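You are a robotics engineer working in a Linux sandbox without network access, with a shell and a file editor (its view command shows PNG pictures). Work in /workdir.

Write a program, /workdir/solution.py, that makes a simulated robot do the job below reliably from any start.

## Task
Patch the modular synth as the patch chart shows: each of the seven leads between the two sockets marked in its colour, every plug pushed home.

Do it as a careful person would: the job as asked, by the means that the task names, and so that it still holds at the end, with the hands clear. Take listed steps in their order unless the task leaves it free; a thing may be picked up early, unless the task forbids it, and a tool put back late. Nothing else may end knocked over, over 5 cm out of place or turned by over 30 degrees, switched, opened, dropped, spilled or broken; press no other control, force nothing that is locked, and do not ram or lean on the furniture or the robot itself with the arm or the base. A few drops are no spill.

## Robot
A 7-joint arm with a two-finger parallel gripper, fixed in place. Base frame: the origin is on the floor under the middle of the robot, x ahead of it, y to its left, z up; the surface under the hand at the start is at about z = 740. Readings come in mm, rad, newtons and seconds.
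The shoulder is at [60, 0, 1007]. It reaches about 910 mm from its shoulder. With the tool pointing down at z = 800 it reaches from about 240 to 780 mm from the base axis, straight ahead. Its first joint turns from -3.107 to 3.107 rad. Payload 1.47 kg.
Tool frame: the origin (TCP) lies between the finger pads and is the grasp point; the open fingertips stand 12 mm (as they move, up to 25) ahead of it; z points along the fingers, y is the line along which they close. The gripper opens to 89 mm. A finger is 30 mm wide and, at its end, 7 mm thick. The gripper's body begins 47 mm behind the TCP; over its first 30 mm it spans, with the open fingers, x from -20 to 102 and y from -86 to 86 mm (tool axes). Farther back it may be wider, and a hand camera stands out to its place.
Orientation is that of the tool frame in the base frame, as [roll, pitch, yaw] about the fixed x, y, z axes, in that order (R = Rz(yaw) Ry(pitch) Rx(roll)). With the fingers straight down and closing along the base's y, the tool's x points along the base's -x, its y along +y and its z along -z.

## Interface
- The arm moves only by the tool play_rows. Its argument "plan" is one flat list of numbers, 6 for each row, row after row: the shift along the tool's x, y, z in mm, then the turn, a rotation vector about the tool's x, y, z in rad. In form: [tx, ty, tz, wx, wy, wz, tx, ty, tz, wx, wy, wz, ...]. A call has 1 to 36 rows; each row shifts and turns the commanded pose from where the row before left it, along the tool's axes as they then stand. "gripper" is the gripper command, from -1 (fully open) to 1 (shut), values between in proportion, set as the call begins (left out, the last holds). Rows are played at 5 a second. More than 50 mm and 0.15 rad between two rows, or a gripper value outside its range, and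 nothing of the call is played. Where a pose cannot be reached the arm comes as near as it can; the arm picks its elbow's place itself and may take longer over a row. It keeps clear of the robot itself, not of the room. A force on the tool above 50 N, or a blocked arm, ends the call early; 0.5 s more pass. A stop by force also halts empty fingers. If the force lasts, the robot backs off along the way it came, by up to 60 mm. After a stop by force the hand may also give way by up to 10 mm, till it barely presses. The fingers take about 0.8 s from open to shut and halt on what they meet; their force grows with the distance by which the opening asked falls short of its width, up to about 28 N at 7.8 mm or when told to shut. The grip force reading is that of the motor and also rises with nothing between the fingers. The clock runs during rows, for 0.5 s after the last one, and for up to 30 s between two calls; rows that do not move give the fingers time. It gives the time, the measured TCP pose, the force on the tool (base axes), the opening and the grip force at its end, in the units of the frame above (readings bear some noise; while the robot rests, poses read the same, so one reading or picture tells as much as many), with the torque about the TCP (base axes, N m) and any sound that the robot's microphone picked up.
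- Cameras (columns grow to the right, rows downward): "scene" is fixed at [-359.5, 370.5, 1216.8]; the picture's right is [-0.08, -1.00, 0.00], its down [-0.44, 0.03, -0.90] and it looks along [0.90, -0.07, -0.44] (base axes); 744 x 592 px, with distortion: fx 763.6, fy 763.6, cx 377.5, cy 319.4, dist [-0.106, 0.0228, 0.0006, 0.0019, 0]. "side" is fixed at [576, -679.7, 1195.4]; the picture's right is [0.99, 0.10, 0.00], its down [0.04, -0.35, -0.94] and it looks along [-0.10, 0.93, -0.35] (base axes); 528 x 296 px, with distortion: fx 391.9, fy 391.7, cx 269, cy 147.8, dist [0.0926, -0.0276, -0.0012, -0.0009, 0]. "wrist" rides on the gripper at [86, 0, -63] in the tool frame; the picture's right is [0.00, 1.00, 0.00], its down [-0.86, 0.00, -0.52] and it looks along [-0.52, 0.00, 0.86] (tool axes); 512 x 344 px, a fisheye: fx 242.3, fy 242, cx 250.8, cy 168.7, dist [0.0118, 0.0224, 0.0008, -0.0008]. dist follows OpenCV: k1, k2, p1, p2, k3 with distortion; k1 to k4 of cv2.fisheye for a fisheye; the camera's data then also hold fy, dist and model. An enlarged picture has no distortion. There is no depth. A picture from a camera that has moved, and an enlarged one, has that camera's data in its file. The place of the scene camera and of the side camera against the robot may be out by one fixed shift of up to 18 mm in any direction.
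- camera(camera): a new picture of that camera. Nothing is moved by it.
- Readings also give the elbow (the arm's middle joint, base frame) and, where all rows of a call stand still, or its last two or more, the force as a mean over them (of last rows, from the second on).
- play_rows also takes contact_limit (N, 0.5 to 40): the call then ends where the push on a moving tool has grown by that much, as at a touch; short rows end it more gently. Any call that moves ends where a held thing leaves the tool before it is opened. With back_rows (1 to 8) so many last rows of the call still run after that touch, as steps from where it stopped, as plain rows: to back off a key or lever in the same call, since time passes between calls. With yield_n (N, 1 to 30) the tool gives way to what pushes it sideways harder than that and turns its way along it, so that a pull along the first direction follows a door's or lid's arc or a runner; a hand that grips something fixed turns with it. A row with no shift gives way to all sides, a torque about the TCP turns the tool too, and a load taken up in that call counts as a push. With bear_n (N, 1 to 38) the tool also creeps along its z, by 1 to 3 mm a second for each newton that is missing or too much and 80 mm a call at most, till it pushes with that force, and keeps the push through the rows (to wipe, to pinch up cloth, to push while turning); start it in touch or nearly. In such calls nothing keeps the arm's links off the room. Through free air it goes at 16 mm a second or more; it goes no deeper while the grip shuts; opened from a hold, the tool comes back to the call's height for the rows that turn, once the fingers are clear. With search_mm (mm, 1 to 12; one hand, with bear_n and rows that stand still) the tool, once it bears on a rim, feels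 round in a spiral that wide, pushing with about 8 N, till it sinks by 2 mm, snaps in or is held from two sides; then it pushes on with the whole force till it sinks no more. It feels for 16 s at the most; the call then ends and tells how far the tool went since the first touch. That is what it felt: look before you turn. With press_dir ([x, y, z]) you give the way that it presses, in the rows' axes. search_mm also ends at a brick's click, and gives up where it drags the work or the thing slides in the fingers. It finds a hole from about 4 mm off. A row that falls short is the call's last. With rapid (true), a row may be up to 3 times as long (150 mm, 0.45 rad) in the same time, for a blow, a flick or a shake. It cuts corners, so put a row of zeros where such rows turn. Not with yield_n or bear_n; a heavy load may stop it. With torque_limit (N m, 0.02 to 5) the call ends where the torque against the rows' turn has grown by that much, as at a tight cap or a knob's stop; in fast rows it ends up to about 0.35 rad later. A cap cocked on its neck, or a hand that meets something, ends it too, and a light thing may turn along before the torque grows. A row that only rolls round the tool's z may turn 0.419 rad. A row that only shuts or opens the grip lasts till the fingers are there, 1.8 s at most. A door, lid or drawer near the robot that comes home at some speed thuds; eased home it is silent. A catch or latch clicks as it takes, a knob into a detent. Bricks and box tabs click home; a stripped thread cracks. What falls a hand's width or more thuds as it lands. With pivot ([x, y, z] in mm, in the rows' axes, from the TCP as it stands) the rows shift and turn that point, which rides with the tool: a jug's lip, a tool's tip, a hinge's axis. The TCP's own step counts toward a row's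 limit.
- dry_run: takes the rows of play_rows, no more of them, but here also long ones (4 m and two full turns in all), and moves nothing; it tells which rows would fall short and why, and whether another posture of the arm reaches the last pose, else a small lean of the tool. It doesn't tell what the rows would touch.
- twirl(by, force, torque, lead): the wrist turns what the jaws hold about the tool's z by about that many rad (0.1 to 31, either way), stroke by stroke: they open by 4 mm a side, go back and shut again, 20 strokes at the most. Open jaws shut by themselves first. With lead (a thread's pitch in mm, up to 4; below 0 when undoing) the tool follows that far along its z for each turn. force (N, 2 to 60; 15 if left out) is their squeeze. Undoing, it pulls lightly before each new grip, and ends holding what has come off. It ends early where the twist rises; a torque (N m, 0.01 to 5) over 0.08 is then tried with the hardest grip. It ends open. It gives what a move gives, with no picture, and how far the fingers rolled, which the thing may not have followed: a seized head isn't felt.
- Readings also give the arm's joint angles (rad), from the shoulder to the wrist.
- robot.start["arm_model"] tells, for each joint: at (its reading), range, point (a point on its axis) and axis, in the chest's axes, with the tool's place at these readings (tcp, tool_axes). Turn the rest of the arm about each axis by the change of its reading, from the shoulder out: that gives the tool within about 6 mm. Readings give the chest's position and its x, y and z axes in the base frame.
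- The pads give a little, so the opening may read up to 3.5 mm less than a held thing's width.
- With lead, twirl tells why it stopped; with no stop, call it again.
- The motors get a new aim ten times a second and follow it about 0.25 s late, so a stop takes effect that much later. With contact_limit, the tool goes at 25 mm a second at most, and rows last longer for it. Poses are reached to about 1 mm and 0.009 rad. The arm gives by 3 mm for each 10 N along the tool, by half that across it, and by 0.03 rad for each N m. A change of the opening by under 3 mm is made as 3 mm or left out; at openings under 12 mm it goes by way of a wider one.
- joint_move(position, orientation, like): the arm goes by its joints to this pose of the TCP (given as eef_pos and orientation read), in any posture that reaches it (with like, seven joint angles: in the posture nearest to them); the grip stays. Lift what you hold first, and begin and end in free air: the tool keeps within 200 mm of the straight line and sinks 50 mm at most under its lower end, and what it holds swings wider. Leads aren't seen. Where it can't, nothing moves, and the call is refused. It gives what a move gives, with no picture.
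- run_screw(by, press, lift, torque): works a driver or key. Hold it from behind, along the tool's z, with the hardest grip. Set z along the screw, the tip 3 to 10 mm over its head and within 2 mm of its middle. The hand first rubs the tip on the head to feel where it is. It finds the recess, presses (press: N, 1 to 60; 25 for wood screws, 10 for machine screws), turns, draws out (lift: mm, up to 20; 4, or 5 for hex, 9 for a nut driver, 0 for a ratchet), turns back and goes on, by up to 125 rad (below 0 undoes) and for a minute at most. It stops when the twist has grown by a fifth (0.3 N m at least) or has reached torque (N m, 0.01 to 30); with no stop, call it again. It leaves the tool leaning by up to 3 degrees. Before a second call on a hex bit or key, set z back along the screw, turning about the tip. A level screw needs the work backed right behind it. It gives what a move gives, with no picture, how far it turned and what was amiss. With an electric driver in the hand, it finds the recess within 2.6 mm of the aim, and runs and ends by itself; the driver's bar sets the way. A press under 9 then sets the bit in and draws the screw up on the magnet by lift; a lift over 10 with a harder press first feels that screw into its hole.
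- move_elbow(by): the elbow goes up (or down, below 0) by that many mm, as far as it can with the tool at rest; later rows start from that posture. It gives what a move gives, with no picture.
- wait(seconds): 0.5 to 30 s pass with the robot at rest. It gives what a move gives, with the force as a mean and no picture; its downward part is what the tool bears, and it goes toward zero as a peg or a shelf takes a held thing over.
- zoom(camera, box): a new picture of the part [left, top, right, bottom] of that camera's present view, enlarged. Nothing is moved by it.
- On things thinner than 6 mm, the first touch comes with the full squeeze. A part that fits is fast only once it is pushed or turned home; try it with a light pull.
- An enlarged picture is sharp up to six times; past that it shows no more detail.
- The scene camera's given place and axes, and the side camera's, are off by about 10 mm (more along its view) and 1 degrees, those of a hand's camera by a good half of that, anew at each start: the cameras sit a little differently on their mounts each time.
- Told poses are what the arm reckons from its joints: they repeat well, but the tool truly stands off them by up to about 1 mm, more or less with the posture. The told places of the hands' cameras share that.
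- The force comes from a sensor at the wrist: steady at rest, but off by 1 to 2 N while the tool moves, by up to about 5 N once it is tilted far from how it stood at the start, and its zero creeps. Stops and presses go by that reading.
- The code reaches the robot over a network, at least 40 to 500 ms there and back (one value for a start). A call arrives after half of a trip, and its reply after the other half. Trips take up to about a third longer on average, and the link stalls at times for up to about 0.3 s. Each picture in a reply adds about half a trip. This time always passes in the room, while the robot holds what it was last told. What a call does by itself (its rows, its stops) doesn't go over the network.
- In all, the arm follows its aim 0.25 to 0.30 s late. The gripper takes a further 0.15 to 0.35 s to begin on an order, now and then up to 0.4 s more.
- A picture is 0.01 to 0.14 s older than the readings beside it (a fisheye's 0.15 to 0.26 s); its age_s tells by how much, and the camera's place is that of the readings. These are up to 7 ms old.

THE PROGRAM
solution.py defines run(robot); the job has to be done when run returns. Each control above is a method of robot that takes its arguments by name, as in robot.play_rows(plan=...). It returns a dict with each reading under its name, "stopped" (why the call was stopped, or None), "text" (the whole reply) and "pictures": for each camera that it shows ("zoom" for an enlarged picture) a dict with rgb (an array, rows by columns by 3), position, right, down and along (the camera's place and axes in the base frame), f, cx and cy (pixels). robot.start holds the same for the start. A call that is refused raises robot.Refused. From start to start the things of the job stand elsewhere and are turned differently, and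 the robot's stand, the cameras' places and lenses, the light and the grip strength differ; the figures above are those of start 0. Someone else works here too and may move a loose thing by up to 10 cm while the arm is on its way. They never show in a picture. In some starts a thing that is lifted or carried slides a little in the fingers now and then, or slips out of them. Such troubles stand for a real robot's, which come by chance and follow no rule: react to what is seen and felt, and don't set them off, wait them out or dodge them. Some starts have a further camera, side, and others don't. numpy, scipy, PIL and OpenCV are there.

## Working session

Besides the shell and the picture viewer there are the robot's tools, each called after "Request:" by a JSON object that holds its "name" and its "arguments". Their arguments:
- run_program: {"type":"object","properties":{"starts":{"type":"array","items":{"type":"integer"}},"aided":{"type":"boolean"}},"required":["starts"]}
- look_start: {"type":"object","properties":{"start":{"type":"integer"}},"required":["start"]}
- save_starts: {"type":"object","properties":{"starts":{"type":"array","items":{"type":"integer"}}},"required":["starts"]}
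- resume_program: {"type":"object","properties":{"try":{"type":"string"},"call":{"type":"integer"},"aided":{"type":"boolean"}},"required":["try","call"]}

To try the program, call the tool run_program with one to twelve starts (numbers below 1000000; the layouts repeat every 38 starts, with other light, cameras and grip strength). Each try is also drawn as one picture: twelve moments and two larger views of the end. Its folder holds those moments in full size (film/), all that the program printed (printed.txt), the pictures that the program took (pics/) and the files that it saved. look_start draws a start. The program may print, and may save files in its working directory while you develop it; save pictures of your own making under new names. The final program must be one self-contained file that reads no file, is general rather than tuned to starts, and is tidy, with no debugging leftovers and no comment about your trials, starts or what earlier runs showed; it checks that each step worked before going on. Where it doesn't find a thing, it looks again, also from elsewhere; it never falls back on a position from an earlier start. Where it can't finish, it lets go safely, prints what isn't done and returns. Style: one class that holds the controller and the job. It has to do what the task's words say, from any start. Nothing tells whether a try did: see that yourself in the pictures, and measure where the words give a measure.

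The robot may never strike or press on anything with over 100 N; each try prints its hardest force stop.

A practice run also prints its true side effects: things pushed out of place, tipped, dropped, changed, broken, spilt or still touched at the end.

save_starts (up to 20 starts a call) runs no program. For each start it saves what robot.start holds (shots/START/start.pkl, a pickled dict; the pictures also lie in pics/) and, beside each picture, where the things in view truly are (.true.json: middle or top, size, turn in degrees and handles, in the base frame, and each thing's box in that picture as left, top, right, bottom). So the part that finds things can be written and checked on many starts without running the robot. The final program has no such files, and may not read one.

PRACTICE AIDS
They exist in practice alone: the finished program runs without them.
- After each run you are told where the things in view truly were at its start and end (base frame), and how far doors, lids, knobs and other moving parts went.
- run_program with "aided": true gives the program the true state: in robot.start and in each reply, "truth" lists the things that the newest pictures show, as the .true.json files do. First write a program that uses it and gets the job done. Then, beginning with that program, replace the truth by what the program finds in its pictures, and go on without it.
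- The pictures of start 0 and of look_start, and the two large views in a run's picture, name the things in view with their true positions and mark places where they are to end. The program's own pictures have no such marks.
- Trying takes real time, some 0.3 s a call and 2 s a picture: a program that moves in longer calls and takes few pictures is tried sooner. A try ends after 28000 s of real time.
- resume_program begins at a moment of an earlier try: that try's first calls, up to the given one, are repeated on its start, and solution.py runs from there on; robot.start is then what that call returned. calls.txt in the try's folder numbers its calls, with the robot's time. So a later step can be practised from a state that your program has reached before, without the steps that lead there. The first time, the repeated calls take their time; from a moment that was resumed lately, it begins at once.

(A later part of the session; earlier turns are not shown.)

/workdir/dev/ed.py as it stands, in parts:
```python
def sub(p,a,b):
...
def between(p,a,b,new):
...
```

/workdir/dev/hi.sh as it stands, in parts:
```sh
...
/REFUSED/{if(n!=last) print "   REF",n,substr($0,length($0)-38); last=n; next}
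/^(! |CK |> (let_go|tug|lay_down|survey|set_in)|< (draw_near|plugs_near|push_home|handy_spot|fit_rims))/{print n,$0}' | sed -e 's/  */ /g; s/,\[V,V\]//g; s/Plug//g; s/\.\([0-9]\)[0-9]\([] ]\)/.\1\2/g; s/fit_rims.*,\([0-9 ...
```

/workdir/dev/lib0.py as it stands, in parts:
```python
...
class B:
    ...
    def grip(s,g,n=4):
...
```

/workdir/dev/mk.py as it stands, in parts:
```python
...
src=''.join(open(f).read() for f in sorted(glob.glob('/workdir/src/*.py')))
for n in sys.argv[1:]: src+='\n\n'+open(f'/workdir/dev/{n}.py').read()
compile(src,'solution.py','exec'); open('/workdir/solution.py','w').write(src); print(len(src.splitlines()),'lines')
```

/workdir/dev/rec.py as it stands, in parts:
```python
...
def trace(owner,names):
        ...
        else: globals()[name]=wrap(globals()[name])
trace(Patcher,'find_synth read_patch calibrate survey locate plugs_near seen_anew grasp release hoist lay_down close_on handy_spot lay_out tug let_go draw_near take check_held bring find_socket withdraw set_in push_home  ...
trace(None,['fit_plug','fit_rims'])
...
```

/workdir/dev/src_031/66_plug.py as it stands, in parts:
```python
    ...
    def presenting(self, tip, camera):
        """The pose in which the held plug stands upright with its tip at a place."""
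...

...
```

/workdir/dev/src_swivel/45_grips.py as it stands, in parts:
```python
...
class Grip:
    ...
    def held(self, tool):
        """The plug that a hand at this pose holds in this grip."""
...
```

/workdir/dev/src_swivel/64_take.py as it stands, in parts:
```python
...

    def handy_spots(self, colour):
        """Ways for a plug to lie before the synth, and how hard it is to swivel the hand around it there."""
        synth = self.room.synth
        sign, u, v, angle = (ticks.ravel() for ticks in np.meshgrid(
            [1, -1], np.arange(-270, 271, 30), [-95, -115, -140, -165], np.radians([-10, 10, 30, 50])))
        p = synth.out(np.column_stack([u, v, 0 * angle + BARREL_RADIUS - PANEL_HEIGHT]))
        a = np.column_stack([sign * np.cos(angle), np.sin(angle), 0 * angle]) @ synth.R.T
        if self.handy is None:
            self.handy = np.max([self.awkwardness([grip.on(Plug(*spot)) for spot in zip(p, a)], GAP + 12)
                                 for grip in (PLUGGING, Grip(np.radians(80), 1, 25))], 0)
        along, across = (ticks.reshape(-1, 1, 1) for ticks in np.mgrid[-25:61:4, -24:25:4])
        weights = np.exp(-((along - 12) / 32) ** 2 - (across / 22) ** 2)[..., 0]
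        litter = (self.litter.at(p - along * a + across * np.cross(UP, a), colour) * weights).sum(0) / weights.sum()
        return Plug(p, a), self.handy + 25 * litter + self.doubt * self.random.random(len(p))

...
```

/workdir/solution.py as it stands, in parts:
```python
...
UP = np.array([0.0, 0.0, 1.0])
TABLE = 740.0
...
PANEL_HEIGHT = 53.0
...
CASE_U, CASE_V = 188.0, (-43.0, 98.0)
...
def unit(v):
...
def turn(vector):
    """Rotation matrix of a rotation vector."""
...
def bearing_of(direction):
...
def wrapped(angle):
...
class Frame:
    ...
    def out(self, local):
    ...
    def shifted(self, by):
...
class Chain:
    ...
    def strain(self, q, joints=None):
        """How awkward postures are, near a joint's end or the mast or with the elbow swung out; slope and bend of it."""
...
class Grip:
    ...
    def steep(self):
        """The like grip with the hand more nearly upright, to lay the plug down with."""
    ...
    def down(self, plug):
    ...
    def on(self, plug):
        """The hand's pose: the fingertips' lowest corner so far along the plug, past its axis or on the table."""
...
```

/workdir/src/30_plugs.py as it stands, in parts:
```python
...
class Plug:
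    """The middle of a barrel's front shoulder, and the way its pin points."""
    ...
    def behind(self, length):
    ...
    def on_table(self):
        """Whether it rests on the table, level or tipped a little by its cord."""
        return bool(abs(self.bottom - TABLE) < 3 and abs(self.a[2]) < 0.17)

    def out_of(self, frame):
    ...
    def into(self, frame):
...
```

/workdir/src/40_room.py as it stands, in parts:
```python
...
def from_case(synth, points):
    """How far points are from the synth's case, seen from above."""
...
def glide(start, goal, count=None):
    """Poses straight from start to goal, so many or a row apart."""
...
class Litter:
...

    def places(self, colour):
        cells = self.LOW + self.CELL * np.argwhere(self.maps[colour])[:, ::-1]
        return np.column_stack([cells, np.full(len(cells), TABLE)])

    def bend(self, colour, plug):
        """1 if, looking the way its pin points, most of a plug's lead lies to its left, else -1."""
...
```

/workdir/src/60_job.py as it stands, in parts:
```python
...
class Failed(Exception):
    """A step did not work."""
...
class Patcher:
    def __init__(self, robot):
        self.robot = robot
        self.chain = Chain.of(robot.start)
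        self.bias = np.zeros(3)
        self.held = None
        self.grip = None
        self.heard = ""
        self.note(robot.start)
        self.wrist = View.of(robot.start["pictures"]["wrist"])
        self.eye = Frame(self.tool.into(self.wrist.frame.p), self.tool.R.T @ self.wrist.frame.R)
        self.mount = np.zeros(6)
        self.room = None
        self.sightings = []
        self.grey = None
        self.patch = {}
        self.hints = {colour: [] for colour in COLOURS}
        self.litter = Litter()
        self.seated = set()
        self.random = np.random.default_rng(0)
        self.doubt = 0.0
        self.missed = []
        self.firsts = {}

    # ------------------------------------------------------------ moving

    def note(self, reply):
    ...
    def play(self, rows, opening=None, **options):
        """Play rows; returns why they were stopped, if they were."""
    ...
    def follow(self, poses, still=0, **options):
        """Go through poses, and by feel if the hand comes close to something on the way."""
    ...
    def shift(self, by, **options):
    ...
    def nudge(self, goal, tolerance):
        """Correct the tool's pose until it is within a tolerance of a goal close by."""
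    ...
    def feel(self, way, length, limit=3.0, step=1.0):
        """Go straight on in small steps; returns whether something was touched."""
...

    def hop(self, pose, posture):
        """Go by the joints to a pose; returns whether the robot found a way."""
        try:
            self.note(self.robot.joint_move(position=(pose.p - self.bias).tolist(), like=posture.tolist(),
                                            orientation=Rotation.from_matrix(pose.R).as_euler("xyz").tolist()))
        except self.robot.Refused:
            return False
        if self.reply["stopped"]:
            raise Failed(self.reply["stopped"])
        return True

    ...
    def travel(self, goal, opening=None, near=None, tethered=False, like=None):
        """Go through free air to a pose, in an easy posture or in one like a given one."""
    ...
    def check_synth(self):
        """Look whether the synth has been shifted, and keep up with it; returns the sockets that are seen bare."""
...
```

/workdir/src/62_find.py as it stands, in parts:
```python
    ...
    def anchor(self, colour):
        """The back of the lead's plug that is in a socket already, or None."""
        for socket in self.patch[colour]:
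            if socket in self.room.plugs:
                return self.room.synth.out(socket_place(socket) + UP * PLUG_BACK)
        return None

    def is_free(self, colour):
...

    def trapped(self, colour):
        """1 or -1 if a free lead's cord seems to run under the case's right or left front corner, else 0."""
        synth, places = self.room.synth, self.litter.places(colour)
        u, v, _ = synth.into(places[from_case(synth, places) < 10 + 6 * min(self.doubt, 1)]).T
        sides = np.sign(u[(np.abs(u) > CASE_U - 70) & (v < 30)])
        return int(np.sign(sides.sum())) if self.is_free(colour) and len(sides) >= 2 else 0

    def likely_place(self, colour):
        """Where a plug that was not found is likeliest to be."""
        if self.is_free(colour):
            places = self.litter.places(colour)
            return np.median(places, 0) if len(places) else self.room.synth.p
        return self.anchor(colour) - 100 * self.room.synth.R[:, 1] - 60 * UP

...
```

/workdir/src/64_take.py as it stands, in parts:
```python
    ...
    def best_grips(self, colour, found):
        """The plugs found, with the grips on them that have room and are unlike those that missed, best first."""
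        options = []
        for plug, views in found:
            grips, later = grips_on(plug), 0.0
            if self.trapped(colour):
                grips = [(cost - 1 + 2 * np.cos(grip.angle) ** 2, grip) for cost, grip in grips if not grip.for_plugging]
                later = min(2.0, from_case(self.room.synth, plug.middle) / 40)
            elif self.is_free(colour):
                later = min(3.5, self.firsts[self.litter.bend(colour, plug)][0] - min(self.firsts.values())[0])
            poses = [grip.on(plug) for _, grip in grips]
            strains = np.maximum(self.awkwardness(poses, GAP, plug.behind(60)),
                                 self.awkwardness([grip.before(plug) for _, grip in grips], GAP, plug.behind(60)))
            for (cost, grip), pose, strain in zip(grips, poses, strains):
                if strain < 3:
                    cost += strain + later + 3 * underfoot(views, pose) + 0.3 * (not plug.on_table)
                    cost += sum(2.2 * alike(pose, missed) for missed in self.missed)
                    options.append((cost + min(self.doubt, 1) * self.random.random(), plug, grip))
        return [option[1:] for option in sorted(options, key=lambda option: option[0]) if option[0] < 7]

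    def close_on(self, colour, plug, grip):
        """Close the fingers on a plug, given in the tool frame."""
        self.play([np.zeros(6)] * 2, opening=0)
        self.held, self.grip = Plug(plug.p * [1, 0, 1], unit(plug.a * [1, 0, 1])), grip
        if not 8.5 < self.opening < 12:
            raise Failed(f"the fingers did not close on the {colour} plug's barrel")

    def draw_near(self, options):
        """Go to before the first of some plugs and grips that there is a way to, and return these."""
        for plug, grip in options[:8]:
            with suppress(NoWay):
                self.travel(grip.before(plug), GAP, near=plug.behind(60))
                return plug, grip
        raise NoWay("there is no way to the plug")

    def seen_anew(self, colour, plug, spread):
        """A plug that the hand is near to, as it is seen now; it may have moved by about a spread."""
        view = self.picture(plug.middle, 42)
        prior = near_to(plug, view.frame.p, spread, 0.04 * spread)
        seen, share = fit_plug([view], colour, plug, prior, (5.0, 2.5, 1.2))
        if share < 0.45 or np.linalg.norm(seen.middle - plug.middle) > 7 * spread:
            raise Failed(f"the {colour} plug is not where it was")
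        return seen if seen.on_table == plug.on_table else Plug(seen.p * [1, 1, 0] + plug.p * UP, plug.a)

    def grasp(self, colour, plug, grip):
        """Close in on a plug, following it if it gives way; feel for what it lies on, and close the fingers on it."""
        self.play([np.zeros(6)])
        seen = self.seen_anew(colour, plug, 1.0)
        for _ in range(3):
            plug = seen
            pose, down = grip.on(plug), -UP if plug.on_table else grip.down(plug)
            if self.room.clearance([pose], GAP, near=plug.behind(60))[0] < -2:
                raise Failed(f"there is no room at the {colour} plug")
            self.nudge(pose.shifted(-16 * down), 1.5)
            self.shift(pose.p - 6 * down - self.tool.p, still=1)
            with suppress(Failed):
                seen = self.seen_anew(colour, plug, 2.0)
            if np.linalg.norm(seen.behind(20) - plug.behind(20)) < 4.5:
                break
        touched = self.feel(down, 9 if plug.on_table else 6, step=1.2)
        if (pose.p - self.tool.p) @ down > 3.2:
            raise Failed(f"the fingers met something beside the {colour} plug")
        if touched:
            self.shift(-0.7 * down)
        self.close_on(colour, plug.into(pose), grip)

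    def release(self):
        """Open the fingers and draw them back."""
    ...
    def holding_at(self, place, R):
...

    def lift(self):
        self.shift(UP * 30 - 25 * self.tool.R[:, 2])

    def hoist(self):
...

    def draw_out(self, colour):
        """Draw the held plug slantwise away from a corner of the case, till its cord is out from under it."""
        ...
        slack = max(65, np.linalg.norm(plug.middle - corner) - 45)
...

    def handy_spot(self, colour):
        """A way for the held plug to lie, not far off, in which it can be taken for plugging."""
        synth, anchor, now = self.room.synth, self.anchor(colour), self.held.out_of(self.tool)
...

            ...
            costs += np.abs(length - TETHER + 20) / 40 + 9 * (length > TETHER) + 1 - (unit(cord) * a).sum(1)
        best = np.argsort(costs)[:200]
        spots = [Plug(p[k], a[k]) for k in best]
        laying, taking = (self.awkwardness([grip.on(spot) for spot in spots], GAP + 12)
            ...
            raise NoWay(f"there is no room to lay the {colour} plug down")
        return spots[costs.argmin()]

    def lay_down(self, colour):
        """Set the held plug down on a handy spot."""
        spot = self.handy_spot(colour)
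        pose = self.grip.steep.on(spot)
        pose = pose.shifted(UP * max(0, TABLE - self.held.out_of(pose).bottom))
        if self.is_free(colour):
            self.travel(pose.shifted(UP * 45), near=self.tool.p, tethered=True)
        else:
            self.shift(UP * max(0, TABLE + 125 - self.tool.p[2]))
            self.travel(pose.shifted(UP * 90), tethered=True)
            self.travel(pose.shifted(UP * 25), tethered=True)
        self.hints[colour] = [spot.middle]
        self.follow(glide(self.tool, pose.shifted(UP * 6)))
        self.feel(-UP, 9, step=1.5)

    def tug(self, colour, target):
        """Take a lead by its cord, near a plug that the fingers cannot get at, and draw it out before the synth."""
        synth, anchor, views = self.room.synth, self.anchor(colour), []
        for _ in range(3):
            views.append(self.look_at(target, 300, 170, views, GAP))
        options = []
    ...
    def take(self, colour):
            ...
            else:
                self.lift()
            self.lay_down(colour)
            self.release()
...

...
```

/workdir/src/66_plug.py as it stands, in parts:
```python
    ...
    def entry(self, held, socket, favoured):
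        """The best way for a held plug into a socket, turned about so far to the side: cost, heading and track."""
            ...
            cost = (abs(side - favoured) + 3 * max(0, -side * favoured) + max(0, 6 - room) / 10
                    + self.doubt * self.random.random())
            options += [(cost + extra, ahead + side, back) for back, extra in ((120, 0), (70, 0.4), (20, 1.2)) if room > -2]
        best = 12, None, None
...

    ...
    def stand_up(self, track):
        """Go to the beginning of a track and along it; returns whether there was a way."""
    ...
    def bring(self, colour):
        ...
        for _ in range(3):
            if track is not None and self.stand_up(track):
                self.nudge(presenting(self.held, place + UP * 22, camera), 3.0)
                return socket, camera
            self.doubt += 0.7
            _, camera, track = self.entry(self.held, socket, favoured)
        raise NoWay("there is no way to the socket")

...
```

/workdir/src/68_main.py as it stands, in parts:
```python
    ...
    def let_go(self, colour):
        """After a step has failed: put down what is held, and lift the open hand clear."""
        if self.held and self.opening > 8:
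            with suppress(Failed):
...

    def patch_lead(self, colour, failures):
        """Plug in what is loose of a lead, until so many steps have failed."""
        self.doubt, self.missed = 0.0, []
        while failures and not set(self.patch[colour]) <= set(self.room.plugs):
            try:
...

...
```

View /tmp/m3.png

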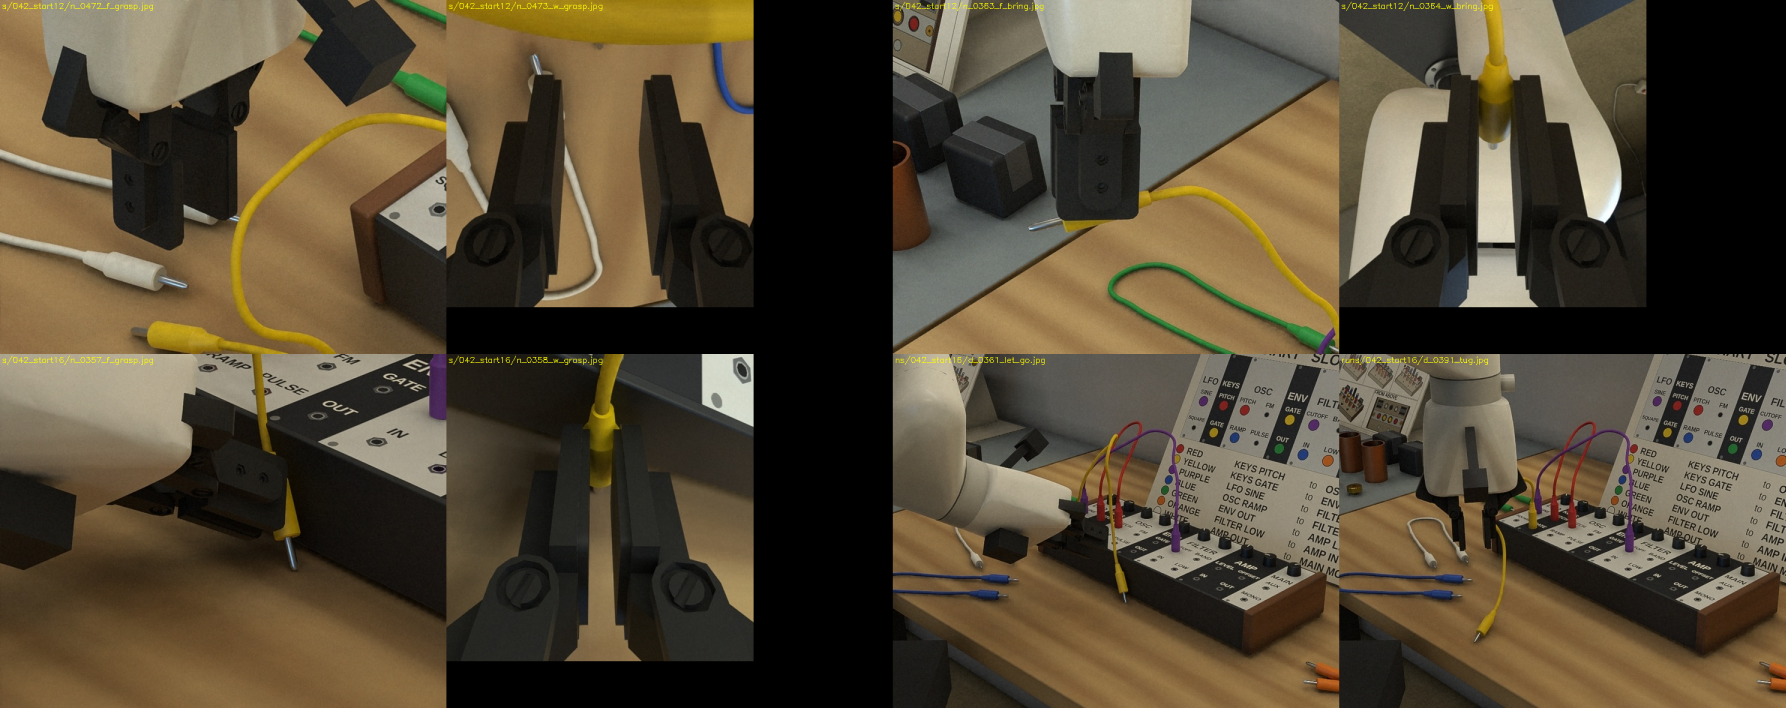

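```bash
cd /workdir && cat > /tmp/p6.py <<'EOF'
import sys; sys.path.insert(0,'/workdir/dev')
from ed import *
sub('src/40_room.py','''    def places(self, colour):
        cells = self.LOW + self.CELL * np.argwhere(self.maps[colour])[:, ::-1]
''','''    def places(self, colour):
        """Where a lead lies; wide patches of its colour are something else."""
        wide = ndimage.binary_dilation(ndimage.binary_opening(self.maps[colour], np.ones((7, 7))), iterations=4)
        cells = self.LOW + self.CELL * np.argwhere(self.maps[colour] & ~wide)[:, ::-1]
''')
between('src/62_find.py','    def trapped(self','    def likely_place(self','''    def trapped(self, colour, plug):
        """1 or -1 if the cord near a free lead's plug seems to run under the case's right or left corner, else 0."""
        synth, places = self.room.synth, self.litter.places(colour)
        gaps = from_case(synth, places)
        close = (gaps > 0) & (gaps < 10 + 6 * min(self.doubt, 1)) & (np.linalg.norm(places - plug.middle, axis=1) < 190)
        u, v, _ = synth.into(places[close]).T
        sides = np.sign(u[(np.abs(u) > CASE_U - 70) & (v < 30)])
        return int(np.sign(sides.sum())) if self.is_free(colour) and len(sides) >= 2 and self.draws <= self.doubt else 0

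''')
sub('src/60_job.py','''        self.firsts = {}
''','''        self.firsts = {}
        self.draws = 0
        self.barred = []
''')
sub('src/68_main.py','''        self.doubt, self.missed = 0.0, []
        while''','''        self.doubt, self.missed, self.draws = 0.0, [], 0
        while''')
sub('src/60_job.py','''    def hop(self, pose''','''    def first_passable(self, routes):
        """The number of the first route (of as many poses each) along which the hand can go straight, or None."""
        paths = [[pose for leg in zip([self.tool] + route, route) for pose in glide(*leg, 10)] for route in routes]
        tracks, follows = self.chain.trace(np.tile(self.joints, (len(paths), 1)), paths)
        for k in np.flatnonzero(follows):
            spare = self.spare(tracks[k], self.opening, self.tool.p)
            if spare.min() > min(2, spare[0] - 1) and self.chain.strain(tracks[k])[0][3:].max() < 4:
                return k
        return None

    def drag(self, route, limit):
        """Take what is held along a route by feel, and back some way if its cord pulls this hard."""
        for pose in route:
            before = self.tool
            if self.follow(glide(before, pose), contact_limit=limit):
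                self.follow(glide(self.tool, before)[:3], contact_limit=limit)
                raise Failed("the lead is caught")

    def hop(self, pose''')
between('src/64_take.py','    def draw_out(self','    def handy_spot(self','''    def draw_out(self, colour, side):
        """Draw the held plug slantwise away from a corner of the case, till its cord is out from under it."""
        synth, plug = self.room.synth, self.held.out_of(self.tool)
        corner, way = synth.out([side * CASE_U, CASE_V[0], -PANEL_HEIGHT]), synth.R @ [0.6 * side, -0.8, 0]
        slack = max(75, np.linalg.norm(plug.middle - corner) - 40)
        routes = []
        for share in (1, 0.7, 0.4, 0):
            R = turn(UP * share * wrapped(bearing_of(way) - bearing_of(plug.a))) @ self.tool.R
            routes.append([self.tool.shifted(UP * 12 - 15 * synth.R[:, 1])]
                          + [self.holding_at(corner + length * way + UP * height, R)
                             for length, height in ((slack, 40), (slack + 120, 60))])
        self.draws += 1
        self.litter.maps[colour][:] = False
        self.drag(routes[self.first_passable(routes) or 0], 16)

''')
sub('src/64_take.py','''    def handy_spot(self, colour):
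        """A way for the held plug to lie, not far off, in which it can be taken for plugging."""''','''    def handy_spots(self, colour):
        """Ways for the held plug to lie, not far off, in which it can be taken for plugging; best first."""''')
sub('src/64_take.py','''        best = np.argsort(costs)[:200]
''','''        best = np.concatenate([np.argsort(costs + 99 * (angle != each))[:16] for each in np.unique(angle)])
''')
sub('src/64_take.py','''        return spots[costs.argmin()]
''','''        return [spots[k] for k in np.argsort(costs) if np.isfinite(costs[k])]
''')
between('src/64_take.py','    def lay_down(self','    def tug(self','''    def lay_down(self, colour):
        """Set the held plug down on a handy spot; in a firm grip it goes there by feel, if it can."""
        height = 45 if self.is_free(colour) else 90
        self.drag([self.tool.shifted(UP * max(0, TABLE + height + 35 - self.tool.p[2]))], 10)
        spots = self.handy_spots(colour)
        poses = [self.grip.steep.on(spot) for spot in spots]
        poses = [pose.shifted(UP * max(0, TABLE - self.held.out_of(pose).bottom)) for pose in poses]
        routes = [[pose.shifted(UP * height), pose.shifted(UP * 25)] for pose in poses]
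        choice = None if self.grip.for_plugging else self.first_passable(routes)
        if choice is None:
            choice = 0
            for pose in routes[0]:
                self.travel(pose, near=self.tool.p, tethered=True)
        else:
            self.drag(routes[choice], 10)
        self.hints[colour] = [spots[choice].middle]
        self.drag([poses[choice].shifted(UP * 6)], 10)
        self.feel(-UP, 9, step=1.5)

''')
sub('src/64_take.py','''            if self.trapped(colour):
                grips =''','''            if self.trapped(colour, plug):
                grips =''')
sub('src/64_take.py','''            if self.trapped(colour):
                self.draw_out(colour)
            else:
                self.lift()
            self.lay_down(colour)
            self.release()
''','''            side = self.trapped(colour, plug)
            if side:
                self.draw_out(colour, side)
            else:
                self.drag([self.tool.shifted(UP * 30 - 25 * self.tool.R[:, 2])], 10)
            self.lay_down(colour)
            self.release()
            if side:
                self.check_synth()
''')
sub('src/64_take.py','''    def lift(self):
        self.shift(UP * 30 - 25 * self.tool.R[:, 2])
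''','''    def lift(self):
        self.drag([self.tool.shifted(UP * 30 - 25 * self.tool.R[:, 2])], 10)
''')
sub('src/64_take.py','''                self.drag([self.tool.shifted(UP * 30 - 25 * self.tool.R[:, 2])], 10)
            self.lay_down''','''                self.lift()
            self.lay_down''')
sub('src/30_plugs.py','abs(self.a[2]) < 0.17)','-0.3 < self.a[2] < 0.17)')
between('src/64_take.py','    def close_on(self','    def draw_near(self','''    def close_on(self, colour, plug, pose, grip):
        """Close the fingers on a plug; one that is off the table and caught by its neck can at least be laid down."""
        self.play([np.zeros(6)] * 2, opening=0)
        if not (8.5 if plug.on_table else 5) < self.opening < 12:
            raise Failed(f"the fingers did not close on the {colour} plug's barrel")
        self.grip = grip if self.opening > 8.5 else replace(grip, along=grip.along + 5)
        plug = plug.into(pose)
        self.held = Plug(plug.p * [1, 0, 1], unit(plug.a * [1, 0, 1]))

''')
sub('src/64_take.py','self.close_on(colour, plug.into(pose), grip)','self.close_on(colour, plug, pose, grip)')
sub('src/68_main.py','if self.held and self.opening > 8:','if self.held and self.opening > 5:')
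sub('src/64_take.py','''        """A plug that the hand is near to, as it is seen now; it may have moved by about a spread."""''','''        """A plug that the hand is near to, as it is seen now, or None; it may have moved by about a spread."""''')
sub('src/64_take.py','''            raise Failed(f"the {colour} plug is not where it was")
        return seen if''','''            return None
        return seen if''')
sub('src/64_take.py','''        seen = self.seen_anew(colour, plug, 1.0)
        for _ in range(3):
            plug = seen
''','''        seen = self.seen_anew(colour, plug, 1.0)
        if not seen and not self.doubt:
            raise Failed(f"the {colour} plug is not seen where it was")
        for _ in range(3):
            plug = seen or plug
''')
sub('src/64_take.py','''            with suppress(Failed):
                seen = self.seen_anew(colour, plug, 2.0)
            if np.linalg.norm(seen.behind(20)''','''            seen = self.seen_anew(colour, plug, 2.0)
            if not seen or np.linalg.norm(seen.behind(20)''')
sub('src/66_plug.py','''                    + self.doubt * self.random.random())
''','''                    + sum(2 * np.exp(-(wrapped(ahead + side - camera) / 0.35) ** 2) for camera in self.barred)
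                    + self.doubt * self.random.random())
''')
sub('src/66_plug.py','''            if track is not None and self.stand_up(track):
                self.nudge(presenting(self.held, place + UP * 22, camera), 3.0)
                return socket, camera
            self.doubt += 0.7
            _, camera, track = self.entry(self.held, socket, favoured)
''','''            self.barred.append(camera)
            if self.stand_up(track):
                self.nudge(presenting(self.held, place + UP * 22, camera), 3.0)
                self.barred = []
                return socket, camera
            _, camera, track = self.entry(self.held, socket, favoured)
            if track is None:
                break
''')
sub('src/68_main.py','self.doubt, self.missed, self.draws = 0.0, [], 0','self.doubt, self.missed, self.barred, self.draws = 0.0, [], [], 0')
sub('dev/rec.py',' handy_spot ',' handy_spots first_passable ')
sub('dev/hi.sh','push_home|handy_spot|','push_home|first_passable|')
EOF
python3 /tmp/p6.py; python3 dev/mk.py rec e6; python3 -m pyflakes solution.py 2>/dev/null | head; Q=1 dev/at.sh 042_start12 303 320 | grep -v '^[<>]' | cut -c1-110;  Q=1 dev/at.sh 042_start12 351 362 | grep -v '^[<>]' | cut -c1-110
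```

```text
2174 lines
 [303] jm p=[291.8 -83.4 1048.0] F=[0.6 0.0 -0.6] w=9.9 q=[-1.2 -0.7 0.5 2.3 0.3 1.8 -0.0] 
 [304] jm p=[334.6 -63.1 977.7] F=[0.6 0.1 -0.8] w=9.9 q=[-1.1 -0.6 0.7 2.4 0.4 1.5 0.1] 
 [305] jm p=[316.0 50.6 900.7] F=[0.5 0.0 -0.6] w=9.9 q=[-1.2 -1.0 1.0 2.6 0.8 1.6 0.0] 
 [306] joint_move REFUSED it found no way there; nothing [ 1.1 0.6 0.1 2.8 1.9 -1.3 0.2]
 [306] joint_move REFUSED it found no way there; nothing [ 0.6 -0.7 0. 3. 2.3 -0.4 0.5]
 [306] joint_move REFUSED it found no way there; nothing [ 0. -0.7 -0.3 3. 0.5 0.9 0.6]
 [306] joint_move REFUSED it found no way there; nothing [ 0.1 -0.6 -0.2 2.8 0.3 1.1 0.6]
 [306] jm p=[317.6 49.5 899.5] F=[0.5 -0.1 -0.3] w=9.9 q=[0.1 -0.5 -0.1 2.7 0.2 1.1 0.7] 
 [307] jm p=[318.5 48.4 897.6] F=[0.3 -0.1 -0.2] w=9.9 q=[0.1 -0.6 -0.1 2.8 0.3 1.1 0.6] 
 [308] jm p=[321.1 46.2 895.4] F=[-0.4 -0.5 0.6] w=9.9 q=[0.0 -0.8 -0.2 3.0 0.5 0.9 0.6] 
 [309] joint_move REFUSED it found no way there; nothing [ 0.6 -0.7 0. 3. 2.3 -0.4 0.5]
 [309] jm p=[324.1 43.7 891.2] F=[0.0 -0.7 0.6] w=9.9 q=[-0.0 -0.8 -0.3 3.0 0.6 0.9 0.5] 
 [310] joint_move REFUSED it found no way there; nothing [ 0.6 -0.7 0. 3. 2.3 -0.4 0.5]
 [310] jm p=[325.5 42.0 890.5] F=[-0.3 -0.8 0.9] w=9.9 q=[-0.1 -0.7 -0.4 3.0 0.8 0.9 0.5] 
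 [311] joint_move REFUSED it found no way there; nothing [ 0.6 -0.7 0. 3. 2.3 -0.4 0.5]
 [311] jm p=[316.7 50.2 900.7] F=[0.7 -0.1 -0.4] w=9.9 q=[0.1 -0.5 -0.1 2.7 0.2 1.1 0.7] 
 [312] jm p=[317.0 50.8 901.1] F=[0.4 -0.1 -0.9] w=9.9 q=[0.1 -0.5 -0.0 2.7 0.2 1.2 0.7] 
 [313] joint_move REFUSED it found no way there; nothing [ 1.1 0.6 0.1 2.8 1.9 -1.3 0.2]
 [313] joint_move REFUSED it found no way there; nothing [ 0.6 -0.7 0. 3. 2.3 -0.4 0.5]
 [313] jm p=[321.3 46.0 894.9] F=[0.0 -0.4 0.4] w=9.9 q=[0.0 -0.8 -0.2 3.0 0.5 0.9 0.6] 
 [314] joint_move REFUSED it found no way there; nothing [ 0.6 -0.7 0. 3. 2.3 -0.4 0.5]
 [314] jm p=[324.2 43.5 891.5] F=[0.0 -1.0 1.1] w=9.9 q=[-0.0 -0.7 -0.3 3.0 0.6 0.9 0.5] 
 [315] joint_move REFUSED it found no way there; nothing [ 0.6 -0.7 0. 3. 2.3 -0.4 0.5]
 [315] jm p=[325.4 42.1 890.3] F=[-0.2 -0.7 0.9] w=9.9 q=[-0.1 -0.7 -0.4 3.0 0.8 0.9 0.5] 
 [316] joint_move REFUSED it found no way there; nothing [ 0.6 -0.7 0. 3. 2.3 -0.4 0.5]
 [316] jm p=[316.4 50.7 900.2] F=[0.5 0.1 -0.6] w=9.9 q=[0.1 -0.5 -0.1 2.7 0.2 1.1 0.7] 
 [317] jm p=[316.6 50.9 901.3] F=[0.5 -0.1 -0.6] w=9.9 q=[0.1 -0.5 -0.0 2.7 0.2 1.2 0.7] 
 [318] joint_move REFUSED it found no way there; nothing [ 1.1 0.6 0.1 2.8 1.9 -1.3 0.2]
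 [318] joint_move REFUSED it found no way there; nothing [ 0.6 -0.7 0. 3. 2.3 -0.4 0.5]
 [318] jm p=[321.6 46.2 894.8] F=[0.1 -0.6 0.1] w=9.9 q=[0.0 -0.8 -0.2 3.0 0.5 0.9 0.6] 
 [319] joint_move REFUSED it found no way there; nothing [ 0.6 -0.7 0. 3. 2.3 -0.4 0.5]
 [319] jm p=[324.3 43.8 891.1] F=[-0.1 -0.6 0.7] w=9.9 q=[-0.0 -0.8 -0.3 3.0 0.6 0.9 0.5] 
 [320] joint_move REFUSED it found no way there; nothing [ 0.6 -0.7 0. 3. 2.3 -0.4 0.5]
 [320] jm p=[325.8 42.1 890.4] F=[-0.1 -0.7 0.8] w=9.9 q=[-0.1 -0.7 -0.4 3.0 0.8 0.9 0.5] 
 [351] r 2 {g: 1.0} p=[284.6 -164.1 771.3] F=[0.4 -0.5 0.4] w=9.9 q=[-0.7 -0.1 -0.0 2.8 0.6 0.6 1.3] 
 [352] r 2 p=[280.2 -170.0 824.7] F=[0.1 -0.7 0.2] w=9.9 q=[-0.8 -0.3 -0.0 2.8 0.4 0.8 1.4] 
 [354] jm p=[283.2 -165.0 1040.7] F=[0.6 -0.4 -0.1] w=9.9 q=[-1.1 -0.7 0.3 2.4 0.3 1.5 1.6] 
 [355] jm p=[284.1 -163.3 1112.2] F=[0.4 -0.2 -0.3] w=9.9 q=[-1.2 -0.7 0.4 2.2 0.2 1.6 1.6] 
 [356] joint_move REFUSED it found no way there; nothing [-1.3 -1.1 0.6 2.2 0.3 2. -1.4]
 [356] joint_move REFUSED it found no way there; nothing [-1.2 -0.8 0.5 2.2 0.2 1.9 0.2]
 [356] jm p=[271.8 -129.3 1112.3] F=[0.8 -0.1 -0.5] w=9.9 q=[-1.3 -0.8 0.4 2.2 0.3 1.8 0.9] 
 [357] joint_move REFUSED it found no way there; nothing [-1.2 -0.8 0.5 2.2 0.2 1.9 0.2]
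 [357] jm p=[265.4 -111.8 1111.7] F=[0.5 -0.3 -0.5] w=9.9 q=[-1.2 -0.8 0.4 2.2 0.2 1.8 0.6] 
 [358] joint_move REFUSED it found no way there; nothing [-1.2 -0.8 0.5 2.2 0.2 1.9 0.2]
 [358] r 5 p=[258.4 -95.0 1111.1] F=[0.8 0.0 -0.7] w=9.9 q=[-1.0 -0.8 0.4 2.2 0.2 1.9 0.3] 
 [359] joint_move REFUSED it found no way there; nothing [-1.3 -1.1 0.6 2.2 0.3 2. -1.4]
 [359] joint_move REFUSED it found no way there; nothing [-1.2 -1. 0.5 2.2 0.2 2. -0.6]
 [359] joint_move REFUSED it found no way there; nothing [-1.2 -0.9 0.5 2.2 0.2 1.9 -0.2]
 [359] r 5 p=[252.8 -78.2 1111.3] F=[0.9 -0.1 -0.8] w=9.9 q=[-0.9 -0.8 0.3 2.2 0.1 1.9 0.0] 
 [360] joint_move REFUSED it found no way there; nothing [-1.2 -1. 0.5 2.2 0.2 2. -0.6]
 [360] r 5 p=[252.2 -77.4 1111.1] F=[1.0 0.0 -0.8] w=9.9 q=[-0.9 -0.8 0.3 2.2 0.1 1.9 -0.0] 
 [361] r 5 p=[252.3 -75.6 1111.0] F=[0.9 0.0 -0.9] w=9.9 q=[-0.9 -0.8 0.3 2.2 0.1 1.9 -0.0] 
 [362] r 5 p=[251.6 -75.0 1112.2] F=[0.8 0.1 -0.9] w=9.9 q=[-0.9 -0.8 0.3 2.2 0.1 1.9 -0.0] 
! lay_out Failed: the arm fell short of its pose
! bring Failed: the arm fell short of its pose
```

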